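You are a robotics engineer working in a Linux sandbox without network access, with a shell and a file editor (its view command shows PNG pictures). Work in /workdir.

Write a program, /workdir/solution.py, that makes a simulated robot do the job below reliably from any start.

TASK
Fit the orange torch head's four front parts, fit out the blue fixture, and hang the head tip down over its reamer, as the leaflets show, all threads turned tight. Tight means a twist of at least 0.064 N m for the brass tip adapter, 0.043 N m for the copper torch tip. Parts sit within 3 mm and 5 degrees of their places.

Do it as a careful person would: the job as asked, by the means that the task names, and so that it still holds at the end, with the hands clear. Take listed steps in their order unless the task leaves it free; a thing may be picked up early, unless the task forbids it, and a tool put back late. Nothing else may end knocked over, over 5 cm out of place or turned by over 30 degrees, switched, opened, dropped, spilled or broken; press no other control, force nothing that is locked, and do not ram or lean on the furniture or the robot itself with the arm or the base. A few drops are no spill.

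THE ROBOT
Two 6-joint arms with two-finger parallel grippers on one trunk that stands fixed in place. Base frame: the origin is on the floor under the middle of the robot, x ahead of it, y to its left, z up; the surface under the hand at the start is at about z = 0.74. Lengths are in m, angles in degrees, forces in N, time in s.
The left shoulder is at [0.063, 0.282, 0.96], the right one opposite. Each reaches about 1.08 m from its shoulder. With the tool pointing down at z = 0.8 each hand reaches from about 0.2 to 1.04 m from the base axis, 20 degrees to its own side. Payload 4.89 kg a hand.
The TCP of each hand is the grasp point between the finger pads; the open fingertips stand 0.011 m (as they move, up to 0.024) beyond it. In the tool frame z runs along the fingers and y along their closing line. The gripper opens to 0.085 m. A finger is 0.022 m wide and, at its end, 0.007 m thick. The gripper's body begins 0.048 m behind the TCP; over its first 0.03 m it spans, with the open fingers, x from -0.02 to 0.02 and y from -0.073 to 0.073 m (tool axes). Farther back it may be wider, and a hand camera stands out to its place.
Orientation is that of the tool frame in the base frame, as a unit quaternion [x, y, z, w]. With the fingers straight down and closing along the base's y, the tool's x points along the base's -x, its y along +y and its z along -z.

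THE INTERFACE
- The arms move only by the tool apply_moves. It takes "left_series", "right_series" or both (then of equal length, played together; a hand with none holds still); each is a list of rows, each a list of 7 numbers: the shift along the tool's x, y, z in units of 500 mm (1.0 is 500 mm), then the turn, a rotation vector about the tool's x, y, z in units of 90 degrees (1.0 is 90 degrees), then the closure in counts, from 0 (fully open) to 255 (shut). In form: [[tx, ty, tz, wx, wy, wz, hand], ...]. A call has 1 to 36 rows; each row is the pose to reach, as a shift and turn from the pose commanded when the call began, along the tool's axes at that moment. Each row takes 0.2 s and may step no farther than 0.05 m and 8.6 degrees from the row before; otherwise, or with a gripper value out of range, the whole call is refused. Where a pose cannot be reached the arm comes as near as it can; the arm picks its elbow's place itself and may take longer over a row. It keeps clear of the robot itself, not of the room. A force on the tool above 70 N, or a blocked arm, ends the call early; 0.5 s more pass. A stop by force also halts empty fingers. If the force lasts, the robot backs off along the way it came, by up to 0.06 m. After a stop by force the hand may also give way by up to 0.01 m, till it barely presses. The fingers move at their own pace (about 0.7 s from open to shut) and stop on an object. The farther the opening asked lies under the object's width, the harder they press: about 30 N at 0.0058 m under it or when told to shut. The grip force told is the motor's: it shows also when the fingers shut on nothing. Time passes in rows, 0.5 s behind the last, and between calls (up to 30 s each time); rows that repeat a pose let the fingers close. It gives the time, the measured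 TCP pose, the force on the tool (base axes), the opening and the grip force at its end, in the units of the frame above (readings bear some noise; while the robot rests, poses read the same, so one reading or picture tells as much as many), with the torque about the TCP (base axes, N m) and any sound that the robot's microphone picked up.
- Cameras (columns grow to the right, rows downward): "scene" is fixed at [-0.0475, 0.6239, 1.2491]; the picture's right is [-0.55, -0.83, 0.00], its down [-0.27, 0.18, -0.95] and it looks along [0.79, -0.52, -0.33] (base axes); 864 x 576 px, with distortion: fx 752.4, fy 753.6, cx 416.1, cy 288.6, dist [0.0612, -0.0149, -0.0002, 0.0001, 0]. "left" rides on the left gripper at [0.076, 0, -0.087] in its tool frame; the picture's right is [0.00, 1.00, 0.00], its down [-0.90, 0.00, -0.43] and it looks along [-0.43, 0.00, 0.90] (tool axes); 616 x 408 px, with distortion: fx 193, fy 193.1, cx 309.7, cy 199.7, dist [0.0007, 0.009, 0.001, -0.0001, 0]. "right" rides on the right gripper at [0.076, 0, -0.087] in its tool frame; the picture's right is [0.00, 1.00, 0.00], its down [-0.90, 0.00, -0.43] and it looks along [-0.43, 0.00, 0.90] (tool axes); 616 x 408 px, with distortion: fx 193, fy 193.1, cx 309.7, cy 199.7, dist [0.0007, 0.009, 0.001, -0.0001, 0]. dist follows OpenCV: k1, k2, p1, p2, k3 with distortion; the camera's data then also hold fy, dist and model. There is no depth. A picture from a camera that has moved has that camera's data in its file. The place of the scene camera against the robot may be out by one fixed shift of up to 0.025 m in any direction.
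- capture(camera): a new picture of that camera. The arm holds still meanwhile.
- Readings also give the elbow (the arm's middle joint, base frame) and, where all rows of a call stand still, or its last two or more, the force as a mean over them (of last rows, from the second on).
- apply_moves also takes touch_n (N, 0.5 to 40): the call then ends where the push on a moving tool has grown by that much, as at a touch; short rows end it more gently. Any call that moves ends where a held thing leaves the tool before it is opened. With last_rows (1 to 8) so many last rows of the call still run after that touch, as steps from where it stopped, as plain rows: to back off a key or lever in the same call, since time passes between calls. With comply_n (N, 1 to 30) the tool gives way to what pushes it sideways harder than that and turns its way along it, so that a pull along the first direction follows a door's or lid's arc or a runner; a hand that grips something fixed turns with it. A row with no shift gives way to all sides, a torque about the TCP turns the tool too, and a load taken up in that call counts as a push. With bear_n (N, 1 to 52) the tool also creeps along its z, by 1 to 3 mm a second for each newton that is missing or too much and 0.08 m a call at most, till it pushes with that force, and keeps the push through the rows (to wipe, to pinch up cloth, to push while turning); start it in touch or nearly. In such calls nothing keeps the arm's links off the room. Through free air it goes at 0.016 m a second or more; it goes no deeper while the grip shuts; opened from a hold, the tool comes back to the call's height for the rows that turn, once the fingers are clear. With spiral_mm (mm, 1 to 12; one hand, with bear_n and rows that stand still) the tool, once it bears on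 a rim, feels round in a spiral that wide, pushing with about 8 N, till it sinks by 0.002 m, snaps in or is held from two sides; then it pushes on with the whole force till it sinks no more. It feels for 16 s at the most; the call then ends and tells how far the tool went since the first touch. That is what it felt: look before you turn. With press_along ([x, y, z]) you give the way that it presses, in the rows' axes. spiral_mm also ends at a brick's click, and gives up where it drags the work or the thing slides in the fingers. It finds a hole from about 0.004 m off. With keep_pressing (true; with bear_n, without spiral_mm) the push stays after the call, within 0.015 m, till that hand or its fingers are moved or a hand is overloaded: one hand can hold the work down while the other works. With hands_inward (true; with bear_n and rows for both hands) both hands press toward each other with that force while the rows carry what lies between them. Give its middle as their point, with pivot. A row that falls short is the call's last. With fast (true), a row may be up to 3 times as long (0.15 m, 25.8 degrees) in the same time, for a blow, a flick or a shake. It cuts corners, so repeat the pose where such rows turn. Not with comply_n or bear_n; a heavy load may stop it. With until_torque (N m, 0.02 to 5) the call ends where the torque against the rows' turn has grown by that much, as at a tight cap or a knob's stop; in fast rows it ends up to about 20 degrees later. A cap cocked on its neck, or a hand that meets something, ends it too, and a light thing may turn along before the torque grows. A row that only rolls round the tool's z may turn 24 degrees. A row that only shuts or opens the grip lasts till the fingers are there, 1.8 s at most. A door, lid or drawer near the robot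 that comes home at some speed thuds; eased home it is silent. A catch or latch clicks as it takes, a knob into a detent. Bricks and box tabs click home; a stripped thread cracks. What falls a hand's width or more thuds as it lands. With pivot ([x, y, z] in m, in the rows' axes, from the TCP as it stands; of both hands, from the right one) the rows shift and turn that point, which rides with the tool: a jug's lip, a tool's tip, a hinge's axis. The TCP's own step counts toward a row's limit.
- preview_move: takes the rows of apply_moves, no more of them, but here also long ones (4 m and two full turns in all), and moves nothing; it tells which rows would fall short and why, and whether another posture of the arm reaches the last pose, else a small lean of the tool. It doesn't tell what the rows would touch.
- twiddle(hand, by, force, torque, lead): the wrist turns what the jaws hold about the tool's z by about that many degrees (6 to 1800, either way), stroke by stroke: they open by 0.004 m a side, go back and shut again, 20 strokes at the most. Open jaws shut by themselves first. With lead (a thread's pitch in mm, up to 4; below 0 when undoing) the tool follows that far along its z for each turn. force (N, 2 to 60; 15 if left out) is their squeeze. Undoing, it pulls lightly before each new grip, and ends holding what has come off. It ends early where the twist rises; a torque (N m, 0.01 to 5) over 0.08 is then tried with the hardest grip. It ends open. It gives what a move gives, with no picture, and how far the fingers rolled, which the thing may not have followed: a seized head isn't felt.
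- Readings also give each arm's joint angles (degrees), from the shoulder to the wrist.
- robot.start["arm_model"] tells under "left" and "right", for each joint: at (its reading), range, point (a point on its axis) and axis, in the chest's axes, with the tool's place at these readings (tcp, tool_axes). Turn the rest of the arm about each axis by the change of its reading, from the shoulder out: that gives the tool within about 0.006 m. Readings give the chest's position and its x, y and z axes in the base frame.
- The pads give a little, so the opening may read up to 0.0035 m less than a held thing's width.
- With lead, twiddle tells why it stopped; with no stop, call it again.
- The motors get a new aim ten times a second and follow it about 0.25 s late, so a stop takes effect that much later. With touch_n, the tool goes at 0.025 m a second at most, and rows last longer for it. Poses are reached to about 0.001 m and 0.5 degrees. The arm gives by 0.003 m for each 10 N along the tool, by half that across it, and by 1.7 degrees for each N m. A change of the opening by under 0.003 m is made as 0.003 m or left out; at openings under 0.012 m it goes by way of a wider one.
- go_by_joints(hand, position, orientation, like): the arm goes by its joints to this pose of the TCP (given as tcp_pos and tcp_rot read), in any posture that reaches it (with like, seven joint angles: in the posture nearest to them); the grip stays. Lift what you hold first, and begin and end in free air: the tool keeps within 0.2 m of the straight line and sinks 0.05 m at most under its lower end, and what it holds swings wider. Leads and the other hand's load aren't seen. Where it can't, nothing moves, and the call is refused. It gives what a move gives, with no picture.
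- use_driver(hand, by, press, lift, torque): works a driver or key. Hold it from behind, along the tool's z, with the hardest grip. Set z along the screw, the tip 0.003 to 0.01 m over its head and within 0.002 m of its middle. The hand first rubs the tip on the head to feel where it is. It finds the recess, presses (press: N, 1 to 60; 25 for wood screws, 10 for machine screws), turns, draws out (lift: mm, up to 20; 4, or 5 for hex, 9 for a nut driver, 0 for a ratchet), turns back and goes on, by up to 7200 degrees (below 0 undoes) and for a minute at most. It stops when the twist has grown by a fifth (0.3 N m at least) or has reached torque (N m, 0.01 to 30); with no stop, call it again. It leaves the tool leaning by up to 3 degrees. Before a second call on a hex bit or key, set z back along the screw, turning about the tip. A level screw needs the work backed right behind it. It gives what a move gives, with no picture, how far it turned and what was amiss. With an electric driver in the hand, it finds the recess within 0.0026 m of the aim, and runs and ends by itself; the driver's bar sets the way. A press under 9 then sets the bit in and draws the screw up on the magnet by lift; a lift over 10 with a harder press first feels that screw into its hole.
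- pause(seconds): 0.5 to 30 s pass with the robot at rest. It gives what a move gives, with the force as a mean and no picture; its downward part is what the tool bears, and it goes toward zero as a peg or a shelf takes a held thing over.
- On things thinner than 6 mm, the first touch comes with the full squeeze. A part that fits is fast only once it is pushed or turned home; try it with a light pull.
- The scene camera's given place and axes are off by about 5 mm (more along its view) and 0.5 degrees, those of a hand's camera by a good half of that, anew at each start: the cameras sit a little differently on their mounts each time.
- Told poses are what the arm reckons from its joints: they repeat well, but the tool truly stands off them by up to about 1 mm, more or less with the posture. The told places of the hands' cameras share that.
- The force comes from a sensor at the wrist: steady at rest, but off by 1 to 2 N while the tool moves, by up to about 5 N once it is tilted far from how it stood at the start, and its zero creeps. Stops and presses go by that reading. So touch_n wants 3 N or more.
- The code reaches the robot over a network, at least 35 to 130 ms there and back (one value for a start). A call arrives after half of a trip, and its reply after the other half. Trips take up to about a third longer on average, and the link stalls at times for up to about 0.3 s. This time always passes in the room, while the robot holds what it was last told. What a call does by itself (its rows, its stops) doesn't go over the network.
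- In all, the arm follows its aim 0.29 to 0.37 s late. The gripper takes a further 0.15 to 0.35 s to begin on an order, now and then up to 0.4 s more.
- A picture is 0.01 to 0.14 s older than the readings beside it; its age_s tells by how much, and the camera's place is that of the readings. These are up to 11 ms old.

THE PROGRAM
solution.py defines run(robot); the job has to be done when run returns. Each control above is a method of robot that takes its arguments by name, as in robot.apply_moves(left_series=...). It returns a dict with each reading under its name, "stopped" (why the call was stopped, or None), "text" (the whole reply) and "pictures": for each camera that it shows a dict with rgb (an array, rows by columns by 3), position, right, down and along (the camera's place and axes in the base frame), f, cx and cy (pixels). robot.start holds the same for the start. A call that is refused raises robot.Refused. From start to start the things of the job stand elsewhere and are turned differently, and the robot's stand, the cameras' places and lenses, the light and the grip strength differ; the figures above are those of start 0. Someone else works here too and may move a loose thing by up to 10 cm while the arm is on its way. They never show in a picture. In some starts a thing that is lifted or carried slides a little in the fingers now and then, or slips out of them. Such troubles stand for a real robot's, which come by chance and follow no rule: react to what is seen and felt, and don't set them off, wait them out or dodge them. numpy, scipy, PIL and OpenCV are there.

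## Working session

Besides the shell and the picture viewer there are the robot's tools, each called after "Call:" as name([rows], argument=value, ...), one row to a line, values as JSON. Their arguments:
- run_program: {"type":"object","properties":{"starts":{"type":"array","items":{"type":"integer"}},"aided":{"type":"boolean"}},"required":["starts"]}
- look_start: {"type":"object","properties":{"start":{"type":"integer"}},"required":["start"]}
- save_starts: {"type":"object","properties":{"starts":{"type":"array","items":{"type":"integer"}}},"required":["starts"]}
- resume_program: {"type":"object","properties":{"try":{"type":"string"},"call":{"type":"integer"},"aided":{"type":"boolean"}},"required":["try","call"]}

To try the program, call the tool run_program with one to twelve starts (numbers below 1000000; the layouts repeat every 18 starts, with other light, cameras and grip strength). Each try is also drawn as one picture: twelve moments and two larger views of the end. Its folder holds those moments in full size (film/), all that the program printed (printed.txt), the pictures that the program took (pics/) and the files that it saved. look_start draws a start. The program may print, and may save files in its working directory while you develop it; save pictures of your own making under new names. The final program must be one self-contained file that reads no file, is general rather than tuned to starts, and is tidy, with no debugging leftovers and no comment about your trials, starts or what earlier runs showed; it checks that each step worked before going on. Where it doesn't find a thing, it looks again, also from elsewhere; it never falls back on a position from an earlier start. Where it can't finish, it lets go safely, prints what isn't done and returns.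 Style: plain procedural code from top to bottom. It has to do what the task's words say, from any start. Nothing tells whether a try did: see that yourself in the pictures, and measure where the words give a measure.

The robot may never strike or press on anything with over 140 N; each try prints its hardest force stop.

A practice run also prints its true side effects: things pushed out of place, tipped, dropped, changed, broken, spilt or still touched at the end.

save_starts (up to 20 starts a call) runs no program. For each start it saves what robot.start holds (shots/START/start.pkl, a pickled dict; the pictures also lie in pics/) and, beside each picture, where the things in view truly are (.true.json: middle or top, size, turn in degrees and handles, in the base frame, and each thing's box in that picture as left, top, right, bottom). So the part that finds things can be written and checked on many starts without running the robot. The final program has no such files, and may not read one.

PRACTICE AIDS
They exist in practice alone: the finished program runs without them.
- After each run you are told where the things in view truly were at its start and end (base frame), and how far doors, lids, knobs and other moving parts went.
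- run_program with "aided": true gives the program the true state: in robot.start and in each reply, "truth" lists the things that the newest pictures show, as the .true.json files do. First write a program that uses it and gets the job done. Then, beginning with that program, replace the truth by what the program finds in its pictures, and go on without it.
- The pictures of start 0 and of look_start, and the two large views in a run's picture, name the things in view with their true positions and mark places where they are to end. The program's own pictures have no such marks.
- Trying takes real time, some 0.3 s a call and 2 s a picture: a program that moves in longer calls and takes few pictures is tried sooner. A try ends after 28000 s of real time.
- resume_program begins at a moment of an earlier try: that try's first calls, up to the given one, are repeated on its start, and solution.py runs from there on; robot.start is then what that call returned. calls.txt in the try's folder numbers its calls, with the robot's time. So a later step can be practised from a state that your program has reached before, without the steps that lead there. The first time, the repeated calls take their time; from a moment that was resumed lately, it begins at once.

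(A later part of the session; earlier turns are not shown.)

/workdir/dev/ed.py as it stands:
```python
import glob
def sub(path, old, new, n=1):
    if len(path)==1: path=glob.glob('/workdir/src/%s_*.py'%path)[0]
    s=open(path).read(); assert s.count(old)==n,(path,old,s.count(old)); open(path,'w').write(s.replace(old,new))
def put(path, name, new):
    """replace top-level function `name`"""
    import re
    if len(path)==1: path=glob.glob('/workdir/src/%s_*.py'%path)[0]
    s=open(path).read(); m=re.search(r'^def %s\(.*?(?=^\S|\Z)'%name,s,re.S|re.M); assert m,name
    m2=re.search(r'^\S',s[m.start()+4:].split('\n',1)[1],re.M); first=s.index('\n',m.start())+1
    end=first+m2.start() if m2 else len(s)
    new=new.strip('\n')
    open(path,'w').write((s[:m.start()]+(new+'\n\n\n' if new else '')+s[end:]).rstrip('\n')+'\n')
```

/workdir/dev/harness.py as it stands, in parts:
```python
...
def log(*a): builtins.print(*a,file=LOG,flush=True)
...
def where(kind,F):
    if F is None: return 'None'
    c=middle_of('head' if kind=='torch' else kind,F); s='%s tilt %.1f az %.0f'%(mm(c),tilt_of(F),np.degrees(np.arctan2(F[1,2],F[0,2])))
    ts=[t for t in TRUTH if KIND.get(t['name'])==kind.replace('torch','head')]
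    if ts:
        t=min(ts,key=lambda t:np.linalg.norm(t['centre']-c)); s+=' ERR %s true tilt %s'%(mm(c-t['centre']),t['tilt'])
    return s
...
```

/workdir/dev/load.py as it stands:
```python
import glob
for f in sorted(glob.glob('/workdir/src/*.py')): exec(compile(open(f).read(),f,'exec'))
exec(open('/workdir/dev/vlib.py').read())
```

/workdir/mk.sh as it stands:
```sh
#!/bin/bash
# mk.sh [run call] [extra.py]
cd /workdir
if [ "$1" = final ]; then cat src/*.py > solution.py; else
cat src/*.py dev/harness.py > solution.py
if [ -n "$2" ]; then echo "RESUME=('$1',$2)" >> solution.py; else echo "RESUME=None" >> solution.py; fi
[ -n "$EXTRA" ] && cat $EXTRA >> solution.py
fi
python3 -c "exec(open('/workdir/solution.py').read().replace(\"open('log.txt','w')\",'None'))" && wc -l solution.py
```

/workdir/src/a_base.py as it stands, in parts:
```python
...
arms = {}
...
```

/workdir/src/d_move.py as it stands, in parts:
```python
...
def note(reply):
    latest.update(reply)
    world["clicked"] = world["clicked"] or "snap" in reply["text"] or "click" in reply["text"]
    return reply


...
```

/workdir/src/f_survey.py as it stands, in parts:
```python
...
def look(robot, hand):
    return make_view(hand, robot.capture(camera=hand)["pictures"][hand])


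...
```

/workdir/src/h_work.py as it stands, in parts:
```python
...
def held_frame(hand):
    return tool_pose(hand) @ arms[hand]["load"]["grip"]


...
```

Call:
run_program(starts=[0,3,8,11], aided=true)

```text
start 0: the program ran to its end; ended at 2163 s after 1260 calls; force stops 0; side effects: none; picture: runs/015_start0/film.png
truly, at the start (base frame, m): reamer middle [0.761, 0.333, 0.759], turned -47.0 degrees; head rest middle [0.625, -0.253, 0.8], turned 15.0 degrees; small oil flask middle [0.772, -0.245, 0.786], turned 35.0 degrees; yellow spatter cup middle [0.635, -0.097, 0.757], turned -88.0 degrees; silver reserve nozzle middle [0.655, -0.439, 0.776], turned -92.0 degrees; silver reserve nozzle middle [0.581, -0.033, 0.776], turned 162.0 degrees; silver reserve nozzle middle [0.847, -0.381, 0.776], turned 159.0 degrees; orange torch head middle [0.775, 0.185, 0.853], turned -90.0 degrees; brass spray cup middle [0.597, 0.1, 0.753], turned -115.0 degrees; brass tip adapter middle [0.664, 0.083, 0.756], turned 158.0 degrees; white gas diffuser middle [0.87, 0.283, 0.751], turned 155.0 degrees; copper torch tip middle [0.83, 0.375, 0.766], turned -90.0 degrees; copper torch nozzle middle [0.672, 0.211, 0.776], turned -141.0 degrees
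truly, at the end (base frame, m): reamer middle [0.8, 0.065, 0.832], turned -63.0 degrees; head rest middle [0.584, 0.216, 0.8], turned 105.0 degrees; small oil flask middle [0.772, -0.245, 0.786], turned 35.0 degrees; yellow spatter cup middle [0.635, -0.097, 0.757], turned -88.0 degrees; silver reserve nozzle middle [0.655, -0.439, 0.776], turned -92.0 degrees; silver reserve nozzle middle [0.581, -0.033, 0.776], turned 162.0 degrees; silver reserve nozzle middle [0.847, -0.381, 0.776], turned 159.0 degrees; orange torch head middle [0.775, 0.185, 0.853], turned -92.0 degrees; brass spray cup middle [0.597, 0.1, 0.753], turned -115.0 degrees; copper torch nozzle middle [0.775, 0.185, 0.964], turned -141.0 degrees
rest: there is no clear way for the left hand #181
rest: there is no clear way for the left hand #183
rest: it would not go onto its seat #319
rest: it would not go onto its seat #457
rest: it would not go onto its seat #592
rest: it would not go onto its seat #716
rest: it would not go onto its seat #854
rest: it would not go onto its seat #978
rest: it would not go onto its seat #1113
rest: it would not go onto its seat #1251
Stopped: the rest could not be fitted #1251
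Not done: rest, spray cup, flask, spatter cup, reserve, reserve, reserve, torch #1260

start 3: the program ran to its end; ended at 212 s after 76 calls; force stops 0; side effects: none; picture: runs/015_start3/film.png
truly, at the start (base frame, m): reamer middle [0.771, 0.205, 0.759], turned 35.0 degrees; head rest middle [0.839, -0.211, 0.8], turned 33.0 degrees; small oil flask middle [0.607, -0.33, 0.786], turned 158.0 degrees; yellow spatter cup middle [0.921, 0.0, 0.757], turned 121.0 degrees; silver reserve nozzle middle [0.541, -0.08, 0.776], turned -103.0 degrees; silver reserve nozzle middle [0.622, -0.466, 0.776], turned 150.0 degrees; silver reserve nozzle middle [0.703, -0.382, 0.776], turned 71.0 degrees; orange torch head middle [0.725, 0.135, 0.853], turned -90.0 degrees; brass spray cup middle [0.607, -0.097, 0.753], turned -26.0 degrees; brass tip adapter middle [0.762, 0.402, 0.756], turned -123.0 degrees; white gas diffuser middle [0.653, 0.269, 0.751], turned 61.0 degrees; copper torch tip middle [0.78, 0.325, 0.766], turned -90.0 degrees; copper torch nozzle middle [0.59, 0.344, 0.776], turned 45.0 degrees
truly, at the end (base frame, m): reamer middle [0.771, 0.205, 0.759], turned 35.0 degrees; head rest middle [0.839, -0.211, 0.8], turned 33.0 degrees; small oil flask middle [0.607, -0.33, 0.786], turned 158.0 degrees; yellow spatter cup middle [0.921, 0.0, 0.757], turned 121.0 degrees; silver reserve nozzle middle [0.541, -0.08, 0.776], turned -103.0 degrees; silver reserve nozzle middle [0.622, -0.466, 0.776], turned 150.0 degrees; silver reserve nozzle middle [0.703, -0.382, 0.776], turned 71.0 degrees; orange torch head middle [0.725, 0.135, 0.853], turned -90.0 degrees; brass spray cup middle [0.607, -0.097, 0.753], turned -26.0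 degrees; brass tip adapter middle [0.803, 0.359, 0.746], turned 55.0 degrees; white gas diffuser middle [0.653, 0.269, 0.751], turned 61.0 degrees; copper torch tip middle [0.78, 0.325, 0.766], turned -90.0 degrees; copper torch nozzle middle [0.59, 0.344, 0.776], turned 45.0 degrees
adapter: stopped in row 5 (left hand): the held thing left the tool; the commanded pose is now the measured on #62
adapter: no hand can take hold of it #75
adapter: no hand can take hold of it #75
adapter: no hand can take hold of it #75
adapter: no hand can take hold of it #75
adapter: no hand can take hold of it #75
adapter: no hand can take hold of it #75
adapter: no hand can take hold of it #75
adapter: no hand can take hold of it #75
adapter: no hand can take hold of it #75
Stopped: the adapter could not be fitted #75
Not done: adapter, diffuser, tip, nozzle, reamer, rest, spray cup, flask, spatter cup, reserve, reserve, reser #76

start 8: the program ran to its end; ended at 177 s after 58 calls; force stops 0; side effects: none; picture: runs/015_start8/film.png
truly, at the start (base frame, m): reamer middle [0.48, 0.325, 0.763], turned -90.0 degrees; head rest middle [0.449, -0.222, 0.8], turned -116.0 degrees; small oil flask middle [0.221, -0.083, 0.786], turned 167.0 degrees; yellow spatter cup middle [0.363, -0.316, 0.757], turned -88.0 degrees; silver reserve nozzle middle [0.331, -0.2, 0.776], turned 47.0 degrees; silver reserve nozzle middle [0.533, -0.434, 0.776], turned -116.0 degrees; silver reserve nozzle middle [0.522, -0.275, 0.776], turned -115.0 degrees; orange torch head middle [0.444, 0.266, 0.837], turned 84.0 degrees; brass spray cup middle [0.582, -0.237, 0.753], turned -88.0 degrees; brass tip adapter middle [0.518, 0.122, 0.756], turned 63.0 degrees; white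 gas diffuser middle [0.364, 0.507, 0.751], turned 142.0 degrees; copper torch tip middle [0.48, 0.375, 0.766], turned -90.0 degrees; copper torch nozzle middle [0.54, 0.266, 0.776], turned 119.0 degrees; fixture leaflet middle [0.736, -0.228, 0.873], turned -92.0 degrees; torch head leaflet middle [0.718, 0.346, 0.873], turned -98.0 degrees
truly, at the end (base frame, m): reamer middle [0.48, 0.325, 0.763], turned -90.0 degrees; head rest middle [0.449, -0.222, 0.8], turned -116.0 degrees; small oil flask middle [0.221, -0.083, 0.786], turned 167.0 degrees; yellow spatter cup middle [0.363, -0.316, 0.757], turned -88.0 degrees; silver reserve nozzle middle [0.331, -0.2, 0.776], turned 47.0 degrees; silver reserve nozzle middle [0.533, -0.434, 0.776], turned -116.0 degrees; silver reserve nozzle middle [0.522, -0.275, 0.776], turned -115.0 degrees; orange torch head middle [0.425, 0.185, 0.853], turned 91.0 degrees; brass spray cup middle [0.582, -0.237, 0.753], turned -88.0 degrees; brass tip adapter middle [0.518, 0.122, 0.756], turned 63.0 degrees; white gas diffuser middle [0.364, 0.507, 0.751], turned 142.0 degrees; copper torch tip middle [0.48, 0.375, 0.766], turned -90.0 degrees; copper torch nozzle middle [0.54, 0.266, 0.776], turned 119.0 degrees
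adapter: no hand can take hold of it #57
adapter: no hand can take hold of it #57
adapter: no hand can take hold of it #57
adapter: no hand can take hold of it #57
adapter: no hand can take hold of it #57
adapter: no hand can take hold of it #57
adapter: no hand can take hold of it #57
adapter: no hand can take hold of it #57
adapter: no hand can take hold of it #57
adapter: no hand can take hold of it #57
Stopped: the adapter could not be fitted #57
Not done: adapter, diffuser, tip, nozzle, reamer, rest, spray cup, flask, spatter cup, reserve, reserve, reser #58

start 11: the program ran to its end; ended at 957 s after 369 calls; force stops 0; side effects: none; picture: runs/015_start11/film.png
truly, at the start (base frame, m): reamer middle [0.78, 0.325, 0.763], turned -90.0 degrees; head rest middle [0.836, -0.027, 0.8], turned 98.0 degrees; small oil flask middle [0.793, -0.289, 0.786], turned 144.0 degrees; yellow spatter cup middle [0.648, -0.405, 0.757], turned -131.0 degrees; silver reserve nozzle middle [0.847, -0.166, 0.776], turned 165.0 degrees; silver reserve nozzle middle [0.638, -0.192, 0.776], turned -124.0 degrees; silver reserve nozzle middle [0.585, -0.217, 0.776], turned -20.0 degrees; orange torch head middle [0.714, 0.39, 0.766], turned 136.0 degrees; brass spray cup middle [0.714, -0.23, 0.753], turned -113.0 degrees; brass tip adapter middle [0.589, 0.408, 0.756], turned 147.0 degrees; white gas diffuser middle [0.899, 0.041, 0.751], turned -7.0 degrees; copper torch tip middle [0.78, 0.375, 0.766], turned -90.0 degrees; copper torch nozzle middle [0.66, 0.453, 0.753], turned 37.0 degrees; torch head leaflet middle [1.034, 0.326, 0.873], turned -91.0 degrees
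truly, at the end (base frame, m): reamer middle [0.75, 0.065, 0.832], turned -97.0 degrees; head rest middle [0.75, 0.065, 0.87], turned 112.0 degrees; small oil flask middle [0.771, -0.1, 0.802], turned 159.0 degrees; yellow spatter cup middle [0.682, -0.102, 0.773], turned -91.0 degrees; silver reserve nozzle middle [0.665, 0.037, 0.792], turned -165.0 degrees; silver reserve nozzle middle [0.665, -0.02, 0.792], turned -93.0 degrees; silver reserve nozzle middle [0.666, 0.095, 0.792], turned 14.0 degrees; orange torch head middle [0.75, 0.065, 1.005], turned -139.0 degrees; brass spray cup middle [0.75, -0.012, 0.823], turned -67.0 degrees; copper torch nozzle middle [0.75, 0.065, 0.892], turned 55.0 degrees
All done. #369
```

```bash
cd /workdir
grep -v "^   #" runs/015_start11/log.txt | cut -c1-210
```

```text
  fixture left 2 share 0.44 [725.7 186.3 740. ] yaw -0.24 
  fixture left 2 share 0.16 [ 726.5 -100.1  740. ] yaw -0.17 
  fixture right 3 share 0.94 [725.3 185.6 740. ] yaw -0.02 [ 3.3  2.5  2.2 -0.9 -2.1 -2.8]
  fixture left 3 share 0.88 [725.6 185.7 740. ] yaw -0.17 [-0.9  1.4 -2.9  5.1  0.6  0.7]
  sight head 20 0.50 [715.2 390.6 766.5] tilt 92.0 az 45; 0.03 [654.5 461.6 837. ] tilt 0.0 az -100
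  SLOW sightings 11
  sight spatter cup 20 0.85 [ 648.6 -405.1  756.8] tilt 0.0 az -145
  SLOW sightings 5
  sight flask 20 0.67 [ 793.8 -287.5  786.3] tilt 0.0 az -19; 0.04 [ 638.2 -191.7  786.5] tilt 0.0 az -131
  sight rest 20 0.51 [836.4 -26.5 800.1] tilt 0.0 az -34; 0.16 [787.8 -39.5 866. ] tilt 0.0 az -100
  sight nozzle 20 0.43 [661.1 453.9 752.9] tilt 90.0 az 126; 0.06 [648.2 472.4 776. ] tilt 0.0 az 21
  sight reserve 20 0.61 [ 585.6 -216.2  776.6] tilt 0.0 az 124; 0.57 [ 847.  -165.6  776.7] tilt 0.0 az 130
  sight reserve 20 0.57 [ 847.  -165.6  776.7] tilt 0.0 az 130; 0.57 [ 638.8 -191.2  776.1] tilt 0.0 az -137
  sight reserve 20 0.57 [ 638.8 -191.2  776.1] tilt 0.0 az -137; 0.20 [ 491.5 -503.8  776.1] tilt 0.0 az -178
  sight spray cup 20 0.77 [ 714.3 -229.9  753.2] tilt 0.0 az 77; 0.06 [599.3 412.3 753. ] tilt 0.0 az -11
  sight reamer 20 0.49 [780.4 325.9 763.6] tilt 0.0 az -93
  sight diffuser 20 0.69 [899.3  41.8 751.1] tilt 0.0 az 119; 0.33 [ 629.2 -395.8  751. ] tilt 0.0 az 11
  sight adapter 20 0.53 [589.2 408.4 756.1] tilt 0.0 az 103; 0.06 [ 628.4 -420.3  756. ] tilt 0.0 az -169
  sight tip 20 0.47 [780.6 375.7 766.7] tilt 0.0 az -90
  sight head 3 0.57 [714.7 391.2 766.6] tilt 92.0 az 44; 0.09 [696.6 382.7 837.1] tilt 0.0 az -136
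  SLOW sightings 6
  inspected head True [714.7 391.2 766.6] tilt 92.0 az 44 ERR [0.7 1.2 0.6] true tilt 92
  sight nozzle 3 0.50 [660.4 454.  752.8] tilt 90.0 az 127; 0.08 [647.  472.6 776. ] tilt 0.0 az -127
  inspected nozzle True [660.4 454.  752.8] tilt 90.0 az 127 ERR [ 0.4  1.  -0.2] true tilt 90
MARK head 53 real 205
  grasp head seat left cost 7.3 room 0.012 [62.3 -0.  51.3] lean 55.0 side 0.0
  pregrasp head like 0.55 moved [1.2 0.3 0.2] [715.7 391.7 766.8] tilt 92.0 az 45 ERR [1.7 1.7 0.8] true tilt 92
  inhand head [61.7  0.  51.2] lean 54.6 side 0.0 -> [62.2  1.  51.1] lean 54.5 side -0.2 shares 0.51 0.52 [724.7 186.3 894.9] tilt 0.0 az 104 ERR [-1.3  1.3  1.9] true tilt 0
  fixture left 1 share 0.70 [724.5 186.8 740. ] yaw -0.13 
  seat head [-1.1  1.1 -0. ] share 0.52
  peck head [-0.  -0.1  9.5]
  peck head [ 0.1 -0.1  1.6]
  seated head share 0.64 [-1.9  0.7  1.4] [724.1 186.2 854.4] tilt 0.3 az -21 ERR [-0.9  1.2  1.4] true tilt 0
MARK adapter 71 real 240
  grasp adapter seat left cost 1.7 room 0.02 [ 0.  -0.  34.5] lean 0.0 side -0.0
  pregrasp adapter like 0.64 moved [-0.2  0.2 -0. ] [589.  408.6 756.1] tilt 0.0 az 124 ERR [0.  0.6 0.1] true tilt 0
  inhand adapter [ 0.5  0.  34.8] lean -0.1 side -0.0 -> [ 0.2  0.4 34.8] lean -0.1 side 0.0 shares 0.86 0.89 [725.7 186.8 996.5] tilt 0.2 az 52 ERR [0.7 0.8 0.5] true tilt 0
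  seat adapter [-0.3  0.3  0. ] share 0.53
  peck adapter [ 0.6 -0.5  3.4]
  seated adapter share 0.77 [0.4 0.  2.9] [725.9 185.9 960.9] tilt 0.6 az 98 ERR [0.9 0.9 0.9] true tilt 0
  seated adapter share 0.75 [ 0.2 -0.2 -0. ] [725.7 185.6 958. ] tilt 0.5 az 99 ERR [ 0.7  0.6 -0. ] true tilt 0
MARK diffuser 97 real 354
  grasp diffuser stand left cost 6.6 room 0.02 [-4.9 -0.  29.7] lean -20.0 side 0.0
  SLOW choose_grasp 4
  pregrasp diffuser like 0.82 moved [ 0.5  0.9 -0. ] [899.7  42.7 751.1] tilt 0.0 az -103 ERR [0.7 1.7 0.1] true tilt 0
  inhand diffuser [-4.3 -0.  29.4] lean -20.0 side -0.0 -> [-3.7  0.2 29.6] lean -20.1 side 0.0 shares 0.62 0.64 [549.2   7.9 781.8] tilt 0.3 az 156 ERR [ 0.2 -0.1 -0.2] true tilt 0
MARK diffuser 111 real 388
  grasp diffuser seat left cost 2.9 room 0.02 [ 0.  -0.  29.3] lean 0.0 side 0.0
  pregrasp diffuser like 0.67 moved [ 0.   0.2 -0. ] [549.9   6.1 751. ] tilt 0.0 az -110 ERR [ 0.9  0.1 -0. ] true tilt 0
  inhand diffuser [-0.3  0.  29.6] lean -0.3 side 0.0 -> [-0.7  0.2 29.5] lean -0.4 side 0.0 shares 0.69 0.72 [ 724.7  186.7 1015. ] tilt 0.3 az 137 ERR [ 0.7  0.7 -0. ] true tilt 0
  seat diffuser [ 0.2 -0.2  0. ] share 0.75
  peck diffuser [-0.5 -0.4  1.3]
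  seated diffuser share 0.79 [-0.3 -0.2  1.3] [725.2 185.5 954.3] tilt 0.4 az 153 ERR [0.2 0.5 0.3] true tilt 0
  seated diffuser share 0.84 [ 0.3 -0.1  0.1] [725.8 185.6 953.1] tilt 0.4 az 165 ERR [0.8 0.6 0.1] true tilt 0
MARK tip 133 real 443
  grasp tip seat left cost 3.5 room 0.02 [-0.  0. 35.] lean 0.0 side 0.0
  pregrasp tip like 0.59 moved [-0.2  0.  -0. ] [780.4 375.8 766.6] tilt 0.0 az -92 ERR [0.4 0.8 0.6] true tilt 0
  inhand tip [-0.2  0.  34.8] lean 0.3 side 0.0 -> [-0.   0.5 34.8] lean 0.3 side 0.0 shares 0.54 0.60 [ 725.9  185.3 1018.3] tilt 0.3 az -60 ERR [0.9 0.3 0.3] true tilt 1
  seat tip [0.3 0.2 0. ] share 0.70
  peck tip [-0.2 -0.2  3.1]
  seated tip share 0.65 [ 0.  -0.1  2.7] [725.5 185.6 984.2] tilt 0.4 az -158 ERR [0.5 0.6 0.2] true tilt 0
  seated tip share 0.62 [-0.2 -0.8  0. ] [725.3 184.9 981.5] tilt 0.3 az -178 ERR [ 0.3 -0.1 -0.5] true tilt 0
MARK nozzle 156 real 560
  grasp nozzle stand left cost 9.4 room 0.02 [-34.8   0.   25.3] lean -75.0 side 0.0
  pregrasp nozzle like 0.67 moved [ 0.2 -0.5  0.1] [660.6 453.4 752.9] tilt 90.0 az 127 ERR [ 0.6  0.4 -0.1] true tilt 90
  inhand nozzle [-34.9   0.   25.3] lean -74.8 side -0.0 -> [-35.4   0.1  24.4] lean -74.6 side 0.0 shares 0.77 0.77 [549.5   7.9 804.6] tilt 0.2 az 3 ERR [ 0.5  1.9 -0.4] true tilt 0
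MARK nozzle 168 real 597
  grasp nozzle seat left cost 1.5 room 0.02 [ 0.   0.  51.9] lean -0.0 side -0.0
  pregrasp nozzle like 0.67 moved [ 0.6 -0.7 -0.1] [550.3   5.5 775.9] tilt 0.0 az -10 ERR [ 0.3  0.5 -0.1] true tilt 0
  inhand nozzle [ 0.6 -0.  51.8] lean 0.1 side -0.0 -> [ 0.4  0.5 51.5] lean 0.3 side 0.2 shares 0.82 0.84 [ 725.9  187.5 1061.4] tilt 0.3 az 40 ERR [0.9 1.5 0.4] true tilt 1
  seat nozzle [-0.5 -0.6  0. ] share 0.79
  peck nozzle [0.  0.  8.9]
  seated nozzle share 0.78 [-0.5 -0.5  8.8] [725.3 185.5 971.8] tilt 0.7 az 54 ERR [ 0.3  0.5 -0.2] true tilt 1
  seated nozzle share 0.76 [-0.4 -1.   0. ] [725.4 184.9 963. ] tilt 0.6 az 45 ERR [ 0.4 -0.1 -1. ] true tilt 0
MARK reamer 193 real 664
  grasp reamer seat left cost 2.0 room 0.02 [-0.   0.  48.5] lean 0.0 side 0.0
  pregrasp reamer like 0.58 moved [ 0.2 -0.2 -0. ] [780.6 325.7 763.6] tilt 0.0 az -93 ERR [0.6 0.7 0.6] true tilt 0
  inhand reamer [-0.2  0.  49.2] lean -0.1 side 0.0 -> [-1.7  0.2 51.5] lean -1.4 side -0.0 shares 0.35 0.53 [751.2  66.  873.4] tilt 1.3 az 174 ERR [ 1.2 -0.  -1.6] true tilt 0
  fixture left 1 share 0.94 [725.8 185.7 740. ] yaw -0.16 
  seat reamer [0.2 0.  0. ] share 0.53
  peck reamer [-0.7  0.5 13.7]
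  peck reamer [ 1.1 -1.  12.1]
  peck reamer [ 1.1 -0.5 -1. ]
  seated reamer share 0.72 [ 1.3 -0.2 -1. ] [751.5  65.5 830.5] tilt 0.3 az 121 ERR [ 1.5  0.5 -1.5] true tilt 0
MARK rest 216 real 704
  grasp rest seat right cost 3.5 room 0.02 [  0.    0.  110.7] lean -0.0 side -0.0
  pregrasp rest like 0.59 moved [ 0.2  0.1 -0.1] [836.6 -26.4 800. ] tilt 0.0 az -13 ERR [ 0.6  0.6 -0. ] true tilt 0
  inhand rest [ -0.2   0.  111.2] lean 0.0 side 0.0 -> [ -3.6  -1.1 112.5] lean -1.2 side 0.3 shares 0.53 0.70 [752.2  66.2 939.6] tilt 1.1 az -168 ERR [ 1.2  1.2 -1.4] true tilt 2
  fixture right 1 share 0.98 [725.2 185.2 740. ] yaw -0.02 
  seat rest [-0.1 -0.4 -0. ] share 0.70
  peck rest [0.5 1.  2.8]
  seated rest share 0.74 [ 0.  -0.1  3. ] [750.3  65.7 869. ] tilt 0.1 az 62 ERR [ 0.3  0.7 -1. ] true tilt 0
MARK spray cup 231 real 749
  grasp spray cup seat right cost 2.2 room 0.02 [-0.   0.  34.8] lean -0.0 side 0.0
  pregrasp spray cup like 0.73 moved [0.6 0.3 0. ] [ 714.9 -229.5  753.2] tilt 0.0 az 45 ERR [0.9 0.5 0.2] true tilt 0
  inhand spray cup [ 0.3  0.  35.1] lean -0.2 side 0.0 -> [-0.  -0.6 34.9] lean -0.2 side 0.0 shares 0.81 0.83 [751.  -11.7 866.1] tilt 0.2 az -97 ERR [1.  1.3 0.1] true tilt 0
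  fixture right 1 share 0.95 [725.5 185.7 740. ] yaw -0.05 
  seat spray cup [0.4 0.  0. ] share 0.83
  peck spray cup [0.6 0.5 5.5]
  seated spray cup share 0.90 [0.7 0.1 5.5] [750.7 -11.3 824.5] tilt 0.1 az 79 ERR [0.7 0.7 0.5] true tilt 0
  seated spray cup share 0.66 [1.7 1.4 0.4] [751.7  -9.9 819.4] tilt 0.1 az 118 ERR [ 1.7  2.1 -3.6] true tilt 0
MARK flask 253 real 789
  grasp flask seat right cost 2.8 room 0.02 [ 0.   0.  68.4] lean -0.0 side 0.0
  pregrasp flask like 0.72 moved [ 0.3 -0.9 -0.1] [ 794.1 -288.3  786.2] tilt 0.0 az -111 ERR [1.1 0.7 0.2] true tilt 0
  inhand flask [-0.2  0.  69. ] lean -0.5 side 0.0 -> [-1.  -0.1 68.9] lean -0.6 side -0.2 shares 0.69 0.68 [ 771.4 -100.   854.6] tilt 0.4 az -131 ERR [ 1.4  1.  -0.4] true tilt 1
  fixture right 1 share 0.93 [725.4 185.5 740. ] yaw -0.03 
  seat flask [ 0.5 -0.   0. ] share 0.68
  peck flask [ 0.4  0.1 -0.3]
  seated flask share 0.86 [ 0.2  0.2 -0.4] [771.8 -99.3 802.1] tilt 0.2 az 175 ERR [0.8 0.7 0.1] true tilt 0
MARK spatter cup 270 real 823
  grasp spatter cup seat right cost 2.0 room 0.02 [ 0.   0.  34.6] lean 0.0 side 0.0
  pregrasp spatter cup like 0.78 moved [ 0.8  0.  -0.2] [ 649.4 -405.1  756.6] tilt 0.0 az 172 ERR [ 1.4 -0.1 -0.4] true tilt 0
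  inhand spatter cup [ 0.5  0.  35.2] lean 0.0 side 0.0 -> [-0.7 -0.2 36.4] lean 0.4 side -0.0 shares 0.70 0.79 [ 682.5 -100.8  813. ] tilt 0.4 az -18 ERR [ 1.5  0.2 -1. ] true tilt 0
  fixture right 1 share 0.73 [725.2 185.6 740. ] yaw 0.03 
  seat spatter cup [ 0.6 -0.2  0. ] share 0.79
  peck spatter cup [-0.1  0.6  8.6]
  peck spatter cup [-0.1 -0.3  8.6]
  peck spatter cup [-1.1 -0.4  8.7]
  peck spatter cup [ 1.  -0.3 -1.5]
  seated spatter cup share 0.85 [ 1.1 -0.6 -1.4] [ 682.9 -101.8  771.6] tilt 0.1 az 14 ERR [ 0.9  0.2 -1.4] true tilt 0
MARK reserve 296 real 859
  grasp reserve seat right cost 1.8 room 0.02 [ 0.   0.  51.9] lean -0.0 side 0.0
  pregrasp reserve like 0.48 moved [ 0.2 -0.   0. ] [ 585.8 -216.2  776.6] tilt 0.0 az 114 ERR [0.8 0.8 0.6] true tilt 0
  inhand reserve [ 0.7 -0.  52.3] lean 0.3 side -0.0 -> [ 0.6 -0.3 52.2] lean 0.4 side -0.0 shares 0.82 0.82 [666.1  96.8 843.8] tilt 0.5 az 35 ERR [0.1 0.8 0.8] true tilt 1
  fixture right 1 share 0.76 [725.3 185.3 740. ] yaw -0.06 
  seat reserve [-0.1 -0.5  0. ] share 0.82
  peck reserve [0.5 0.3 0.7]
  seated reserve share 0.71 [ 0.6 -0.6  0.7] [665.9  95.3 792.7] tilt 0.1 az 120 ERR [-0.1  0.3  0.7] true tilt 0
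MARK reserve 314 real 888
  grasp reserve seat right cost 3.3 room 0.02 [ 0.  -0.  51.9] lean -0.0 side 0.0
  pregrasp reserve like 0.45 moved [-0.1 -0.2 -0. ] [ 846.9 -165.8  776.7] tilt 0.0 az 132 ERR [-0.1  0.2  0.7] true tilt 0
  inhand reserve [-0.9 -0.  51.3] lean -0.3 side -0.0 -> [-1.1 -0.3 51.2] lean -0.4 side 0.0 shares 0.78 0.78 [665.2  39.  844.7] tilt 0.2 az 118 ERR [0.2 1.  0.7] true tilt 0
  fixture right 1 share 0.80 [724.9 185.5 740. ] yaw 0.02 
  seat reserve [-0.2 -0.4  0. ] share 0.78
  peck reserve [0.6 0.  0.8]
  seated reserve share 0.73 [ 0.7 -0.7  0.8] [665.7  38.  792.8] tilt 0.3 az -134 ERR [0.7 1.  0.8] true tilt 0
MARK reserve 330 real 914
  grasp reserve seat right cost 1.8 room 0.02 [ 0.   0.  51.9] lean -0.0 side 0.0
  pregrasp reserve like 0.54 moved [0.6 0.3 0.1] [ 639.4 -190.9  776.1] tilt 0.0 az 119 ERR [1.4 1.1 0.1] true tilt 0
  inhand reserve [-0.   0.  51.8] lean -0.0 side 0.0 -> [-0.2 -0.8 51.5] lean 0.1 side -0.2 shares 0.76 0.68 [665.8 -18.5 845.6] tilt 0.3 az -130 ERR [0.8 0.5 0.6] true tilt 0
  fixture right 1 share 0.83 [724.9 185.2 740. ] yaw 0.05 
  seat reserve [ 0.1 -0.7  0. ] share 0.68
  peck reserve [0.6 0.3 0.4]
  seated reserve share 0.72 [ 0.5 -0.5  0.4] [665.3 -18.7 792.4] tilt 0.2 az -157 ERR [0.3 1.3 0.4] true tilt 0
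MARK torch 345 real 940
  grasp torch seat left cost 10.1 room 0.02 [-75.3   0.   27.9] lean -75.0 side -0.0
  pregrasp torch like 0.64 moved [ 1.   1.  -0.3] [725.1 187.3 854.1] tilt 0.3 az -20 ERR [0.1 2.3 1.1] true tilt 0
  inhand torch [-75.3   0.   29.2] lean -74.7 side 0.0 -> [-75.7  -0.3  26.3] lean -75.6 side 0.2 shares 0.21 0.23 [ 748.8   66.7 1101.4] tilt 179.3 az 10 ERR [ -2.2   0.7 -29.6] true tilt 179
  seat torch [0.2 0.2 0. ] share 0.00
  peck torch [-0.7 -0.4 -5. ]
  seated torch share 0.44 [ 1.  -0.1 -4.4] [749.9  66.  995.7] tilt 179.2 az 159 ERR [-0.1  1.  -9.3] true tilt 180
PRINT All done.
END real 1002
```

```bash
cd /workdir && sed -n '/MARK torch/,$p' runs/015_start11/log.txt | cut -c1-170; grep -h "heard\|twiddle" runs/015_start*/log.txt | cut -c1-230; sed -n '/MARK head/,/MARK adap/p' runs/015_start11/log.txt | grep "#" | cut -c1-150
```

```text
MARK torch 345 real 940
  grasp torch seat left cost 10.1 room 0.02 [-75.3   0.   27.9] lean -75.0 side -0.0
   #346 t893  r n25 [0.3988, -0.5185, 1.1221] F[0.2, -0.3, -0.5] w38.9 g0 
   #347 t899  l n20 [0.7244, 0.2719, 0.8586] F[-1.8, 0.8, 0.2] w72.4 g0 
   #348 capture left
  pregrasp torch like 0.64 moved [ 1.   1.  -0.3] [725.1 187.3 854.1] tilt 0.3 az -20 ERR [0.1 2.3 1.1] true tilt 0
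   #349 t900  l n3 [0.725, 0.2533, 0.8532] F[-2.2, 1.5, 0.2] w72.4 g0 
   #350 t901 {'touch_n': 8} l n1 [0.725, 0.2535, 0.8534] F[-2.0, 1.2, 0.3] w72.4 g0 
   #351 t902 {'touch_n': 8} l n1 [0.7248, 0.2522, 0.8524] F[-1.9, 0.7, 0.6] w72.4 g0 
   #352 t903 {'touch_n': 8} l n1 [0.7248, 0.2522, 0.8524] F[-1.8, 1.1, 0.4] w72.4 g0 
   #353 t906 {'touch_n': 6} l n16 [0.726, 0.1955, 0.8373] F[-2.3, 1.1, 0.7] w72.4 g0 
   #354 t908  l n1 [0.7255, 0.1956, 0.8374] F[-3.3, 1.9, 0.7] w51.7 g26 
   #355 t911  l n6 [0.726, 0.1954, 0.8708] F[-2.0, 0.5, -7.7] w51.1 g25 
   #356 t920  l n36 [0.7426, 0.0697, 1.2051] F[-0.2, 3.3, -8.8] w50.8 g25 
   #357 t921  l n3 [0.7422, 0.0683, 1.1184] F[-0.3, 3.1, -8.6] w50.8 g26 
   #358 capture left
  inhand torch [-75.3   0.   29.2] lean -74.7 side 0.0 -> [-75.7  -0.3  26.3] lean -75.6 side 0.2 shares 0.21 0.23 [ 748.8   66.7 1101.4] tilt 179.3 az 10 ERR [ -2.2   0.
  seat torch [0.2 0.2 0. ] share 0.00
   #359 t923  l n4 [0.744, 0.0673, 1.0937] F[-0.2, 3.1, -8.5] w50.8 g26 
   #360 t924 {'touch_n': 8} l n1 [0.744, 0.0674, 1.0939] F[-0.6, 3.3, -8.3] w50.8 g25 
   #361 t924 {'touch_n': 8} l n1 [0.744, 0.0661, 1.0937] F[-0.1, 3.7, -8.2] w50.8 g25 
   #362 t925 {'touch_n': 8} l n1 [0.7441, 0.0675, 1.0943] F[-0.2, 3.5, -8.2] w50.8 g25 
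   #363 t933 {'touch_n': 6} l n35 [0.7434, 0.067, 1.0659] F[-0.6, 2.8, -8.2] w50.8 g25 
   #364 t940 {'touch_n': 6} l n35 [0.7428, 0.0663, 1.0395] F[-0.2, 3.6, -8.4] w50.8 g25 
   #365 t948 {'touch_n': 6} l n35 [0.743, 0.0665, 1.0121] F[-0.1, 3.4, -8.8] w50.8 g26 
  peck torch [-0.7 -0.4 -5. ]
   #366 t949  l n1 [0.7429, 0.0664, 1.0124] F[0.1, 3.5, -1.5] w64.4 g0 
   #367 t952  l n7 [0.6661, 0.0875, 0.9916] F[-0.3, 3.3, -1.4] w64.4 g0 
   #368 capture left
  seated torch share 0.44 [ 1.  -0.1 -4.4] [749.9  66.  995.7] tilt 179.2 az 159 ERR [-0.1  1.  -9.3] true tilt 180
   #369 t957  l n23 [0.3993, 0.5187, 1.1215] F[-0.2, -0.1, 0.5] w64.4 g0 
PRINT All done.
END real 1002
   #59 t177 twiddle{'by': 300, 'force': 20, 'torque': 0.11, 'lead': 1.0} l n0 [0.7747, 0.1834, 0.9794] F[0.0, -0.2, 0.2] w19.2 g0 fingers rolled: 300.0 | strokes: 3
   #67 t251 twiddle{'by': 900, 'force': 20, 'torque': 0.11, 'lead': 1.0} l n0 [0.7752, 0.1839, 0.9789] F[0.2, -0.5, -0.3] w19.2 g0 fingers rolled: 786.0 | strokes: 7 | stopped: the twist at the wrist rose to the torque asked for
   #107 t326 {'bear_n': 22} l n10 [0.7752, 0.1838, 0.9869] F[-2.4, 0.9, 21.3] w16.3 g1 heard: snap
   #122 t371 twiddle{'by': 300, 'force': 20, 'torque': 0.075, 'lead': 1.0} l n0 [0.7755, 0.1842, 1.0048] F[-0.1, -0.2, 0.4] w15.6 g0 fingers rolled: 300.0 | strokes: 3
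   #131 t445 twiddle{'by': 900, 'force': 20, 'torque': 0.075, 'lead': 1.0} l n0 [0.775, 0.1836, 1.0037] F[0.4, -0.6, 0.0] w15.6 g0 fingers rolled: 761.0 | strokes: 7 | stopped: the twist at the wrist rose to the torque asked for
   #158 t509 {'bear_n': 22} l n10 [0.7756, 0.1821, 1.0234] F[-2.0, 0.2, 24.6] w13.7 g1 heard: snap
   #85 t228 twiddle{'by': 300, 'force': 20, 'torque': 0.11, 'lead': 1.0} l n0 [0.7263, 0.1852, 0.9799] F[-0.4, -0.1, 0.6] w19.3 g0 fingers rolled: 300.0 | strokes: 3
   #94 t300 twiddle{'by': 900, 'force': 20, 'torque': 0.11, 'lead': 1.0} l n0 [0.7257, 0.1859, 0.9775] F[-0.3, -0.4, 0.8] w19.3 g0 fingers rolled: 782.0 | strokes: 7 | stopped: the twist at the wrist rose to the torque asked for
   #131 t378 {'bear_n': 22} l n10 [0.7258, 0.1844, 0.9875] F[-2.9, 0.5, 22.6] w16.4 g2 heard: snap
   #145 t420 twiddle{'by': 300, 'force': 20, 'torque': 0.075, 'lead': 1.0} l n0 [0.7252, 0.185, 1.0046] F[-0.1, -0.4, 0.1] w17.6 g0 fingers rolled: 300.0 | strokes: 3
   #153 t491 twiddle{'by': 900, 'force': 20, 'torque': 0.075, 'lead': 1.0} l n0 [0.723, 0.1858, 1.001] F[-0.2, -0.6, 0.6] w17.6 g0 fingers rolled: 794.0 | strokes: 7 | stopped: the twist at the wrist rose to the torque asked for
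   #191 t582 {'bear_n': 22} l n10 [0.7254, 0.1852, 1.0238] F[-3.3, -0.5, 21.8] w13.7 g1 heard: snap
   #251 t709 {'bear_n': 22} r n10 [0.75, -0.0116, 0.8594] F[-4.8, -3.1, 22.6] w25.2 g2 heard: snap
   #54 t156  l n16 [0.7393, 0.4146, 0.8384] F[-1.5, -0.5, 0.6] w64.1 g0 
   #55 capture left
   #56 t158  l n3 [0.7299, 0.4065, 0.8233] F[-0.9, -0.6, 1.3] w64.1 g0 
   #57 t158 {'touch_n': 8} l n1 [0.7309, 0.4053, 0.8233] F[-0.9, -0.3, 1.3] w64.1 g0 
   #58 t159 {'touch_n': 8} l n1 [0.7297, 0.4064, 0.8232] F[-0.7, -0.3, 1.0] w64.1 g0 
   #59 t160 {'touch_n': 8} l n1 [0.7305, 0.4063, 0.8233] F[-0.8, -0.5, 1.6] w64.1 g0 
   #60 t164 {'touch_n': 6} l n16 [0.7038, 0.3797, 0.7732] F[-0.5, -0.4, 1.4] w64.1 g0 
   #61 t166  l n1 [0.7039, 0.3796, 0.7734] F[-0.4, -0.7, 1.1] w51.7 g26 
   #62 t168  l n5 [0.7037, 0.3796, 0.8081] F[-1.0, -0.5, -5.1] w51.7 g26 
   #63 t172  l n21 [0.7195, 0.1884, 0.8782] F[-0.8, 0.9, -5.8] w51.7 g26 
   #64 capture left
   #65 t174  l n4 [0.7189, 0.1881, 0.8528] F[-0.2, 0.8, -6.4] w51.7 g26 
   #66 t177 {'touch_n': 6} l n27 [0.7191, 0.1879, 0.8459] F[-0.1, 0.5, -6.5] w51.7 g26 stopped in row 13 (left hand): TOUCH
   #67 t178  l n1 [0.7197, 0.189, 0.849] F[-0.2, 1.5, -6.3] w51.7 g26 
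   #68 t182 {'touch_n': 6} l n23 [0.719, 0.1879, 0.8379] F[-0.7, 0.5, -4.1] w51.7 g25 stopped in row 19 (left hand): TOUCH
   #69 t184  l n1 [0.7194, 0.1889, 0.8381] F[0.2, 1.1, -0.2] w64.4 g0 
   #70 t186  l n7 [0.6564, 0.2106, 0.885] F[0.6, 0.9, -1.0] w64.4 g0 
   #71 capture left
```

View /workdir/runs/015_start11/film.png

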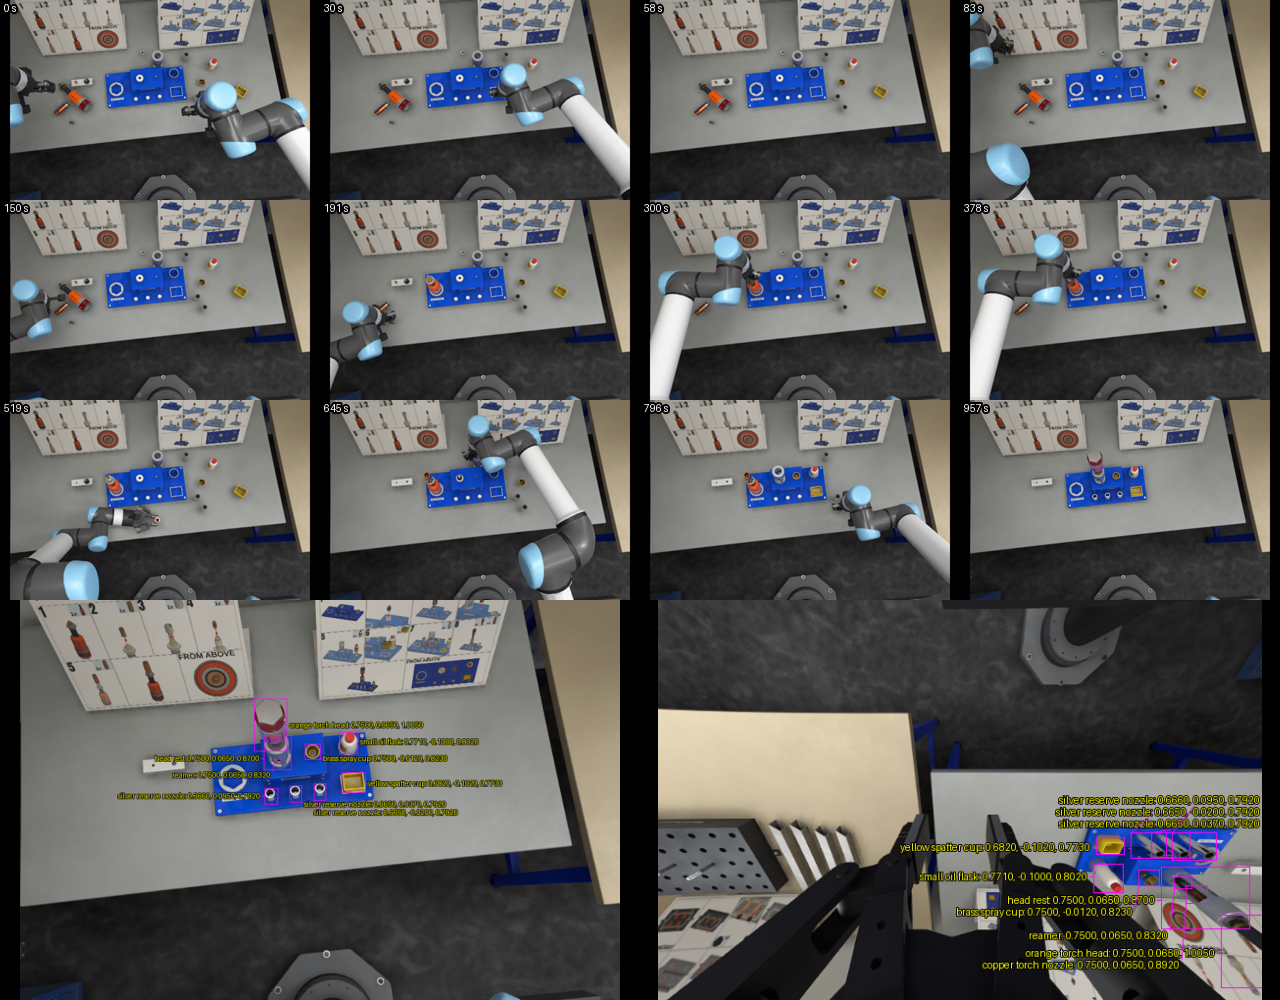

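```bash
cd /workdir && cat > /tmp/x.py <<'EOF'
real_shift=shift_by
def shift_by(robot,hand,shift,step=0.02):
    if arms[hand]['load'] is not None and abs(shift[2]-0.035)<1e-6:
        for k in range(4):
            look(robot,hand); log('  LIFT',where('torch',held_frame(hand)))
            real_shift(robot,hand,shift/3,step)
        look(robot,hand); log('  LIFT',where('torch',held_frame(hand)))
        note(robot.pause(seconds=10)); look(robot,hand); log('  LIFT',where('torch',held_frame(hand)))
    else: real_shift(robot,hand,shift,step)
EOF
EXTRA=/tmp/x.py ./mk.sh 015_start11 345; sed -n '/MARK rest/,$p' runs/015_start0/log.txt | grep -v "^   #" | head -44 | cut -c1-200
```

```text
1773 solution.py
MARK rest 174 real 604
  grasp rest seat left cost 2.6 room 0.02 [  0.    0.  110.7] lean 0.0 side 0.0
  SLOW choose_grasp 4
  pregrasp rest like 0.47 moved [ 0.1 -0.1 -0. ] [ 623.6 -255.1  800.2] tilt 0.0 az -5 ERR [-1.4 -2.1  0.2] true tilt 0
PRINT rest: there is no clear way for the left hand
PRINT rest: there is no clear way for the left hand
  inhand rest [ -0.2  -0.  111. ] lean 0.0 side -0.0 -> [  0.7  -0.6 111.1] lean 0.0 side 0.1 shares 0.58 0.58 [585.8 214.  828.8] tilt 0.4 az 102 ERR [-0.2 -1.  -0.2] true tilt 0
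MARK rest 191 real 652
  grasp rest seat left cost 1.5 room 0.02 [  0.    0.  110.7] lean 0.0 side 0.0
  pregrasp rest like 0.44 moved [ 0.2  0.2 -0.1] [585.4 214.6 799.9] tilt 0.0 az -90 ERR [ 0.4 -1.4 -0.1] true tilt 0
  inhand rest [  0.6   0.  110.7] lean 0.0 side 0.0 -> [  0.6  -0.7 110.6] lean 0.1 side 0.2 shares 0.60 0.63 [798.7  61.2 941.3] tilt 0.2 az -75 ERR [-0.3 -1.8  0.3] true tilt 0
  fixture left 1 share 0.96 [774.9 182.7 740. ] yaw -0.31 
  seat rest [-0.  -0.4  0. ] share 0.63
  peck rest [0.5 0.8 3.6]
  peck rest [ 2.2 -0.5  4.2]
  peck rest [-1.4  0.7  4.5]
  peck rest [1.6 1.  4.8]
  peck rest [0.1 1.6 5.3]
  peck rest [1.4 0.6 4.4]
  peck rest [ 0.1 -0.4  5.4]
  peck rest [0.9 1.9 5.7]
  peck rest [-0.8  2.2  6.4]
  peck rest [-0.   0.7  5.6]
  peck rest [3.8 0.2 6.7]
  peck rest [-0.4  2.4  7.1]
  peck rest [2.6 0.1 6.5]
  peck rest [ 0.7 -1.2  7.5]
  peck rest [2.4 1.  7.9]
  peck rest [-2.2  1.1  8.2]
  peck rest [-0.2 -1.   8.6]
  peck rest [0.7 1.8 9.2]
  peck rest [-0.9  3.   9.6]
  peck rest [ 4.6  0.6 10.3]
  peck rest [ 2.6 -1.5 10.1]
  peck rest [-1.7 -0.9 10.1]
  peck rest [ 3.2  1.4 12. ]
  peck rest [ 0.6 -1.4 11.6]
PRINT rest: it would not go onto its seat
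  inhand rest [  0.6  -0.7 110.6] lean 0.1 side 0.2 -> [ -2.2  -0.6 112.8] lean -1.8 side 0.2 shares 0.29 0.41 [587.  214.6 827.8] tilt 2.1 az 179 ERR [ 1.  -1.4  5.8] true tilt 1
  peck rest [-214.6  152.   -59.2]
MARK rest 327 real 863
  grasp rest seat left cost 1.5 room 0.02 [  0.   -0.  110.7] lean 0.0 side 0.0
  pregrasp rest like 0.40 moved [-4.3  1.  -0.1] [580.4 215.7 800. ] tilt 0.2 az 90 ERR [ 0.4 -1.3 -0. ] true tilt 0
  inhand rest [  0.2  -0.  110.7] lean 0.3 side -0.0 -> [  0.1  -0.7 110.7] lean 0.3 side 0.2 shares 0.59 0.62 [799.4  62.2 940.9] tilt 0.3 az 88 ERR [-0.6 -1.8 -0.1] true tilt 0
```

Call:
resume_program(try="015_start11", call=345, aided=true)

```text
start 11: the program ran to its end; ended at 974 s after 36 calls; force stops 0; side effects: none; picture: runs/016_start11/film.png
truly, at the start (base frame, m): reamer middle [0.78, 0.325, 0.763], turned -90.0 degrees; head rest middle [0.836, -0.027, 0.8], turned 98.0 degrees; small oil flask middle [0.793, -0.289, 0.786], turned 144.0 degrees; yellow spatter cup middle [0.648, -0.405, 0.757], turned -131.0 degrees; silver reserve nozzle middle [0.847, -0.166, 0.776], turned 165.0 degrees; silver reserve nozzle middle [0.638, -0.192, 0.776], turned -124.0 degrees; silver reserve nozzle middle [0.585, -0.217, 0.776], turned -20.0 degrees; orange torch head middle [0.714, 0.39, 0.766], turned 136.0 degrees; brass spray cup middle [0.714, -0.23, 0.753], turned -113.0 degrees; brass tip adapter middle [0.589, 0.408, 0.756], turned 147.0 degrees; white gas diffuser middle [0.899, 0.041, 0.751], turned -7.0 degrees; copper torch tip middle [0.78, 0.375, 0.766], turned -90.0 degrees; copper torch nozzle middle [0.66, 0.453, 0.753], turned 37.0 degrees; torch head leaflet middle [1.034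, 0.326, 0.873], turned -91.0 degrees
truly, at the end (base frame, m): reamer middle [0.75, 0.065, 0.832], turned -97.0 degrees; head rest middle [0.75, 0.065, 0.87], turned 112.0 degrees; small oil flask middle [0.771, -0.1, 0.802], turned 159.0 degrees; yellow spatter cup middle [0.682, -0.102, 0.773], turned -91.0 degrees; silver reserve nozzle middle [0.665, 0.037, 0.792], turned -165.0 degrees; silver reserve nozzle middle [0.665, -0.02, 0.792], turned -93.0 degrees; silver reserve nozzle middle [0.666, 0.095, 0.792], turned 14.0 degrees; orange torch head middle [0.749, 0.065, 1.005], turned -139.0 degrees; brass spray cup middle [0.75, -0.012, 0.823], turned -67.0 degrees; copper torch nozzle middle [0.749, 0.066, 0.894], turned 56.0 degrees
All done. #381
```

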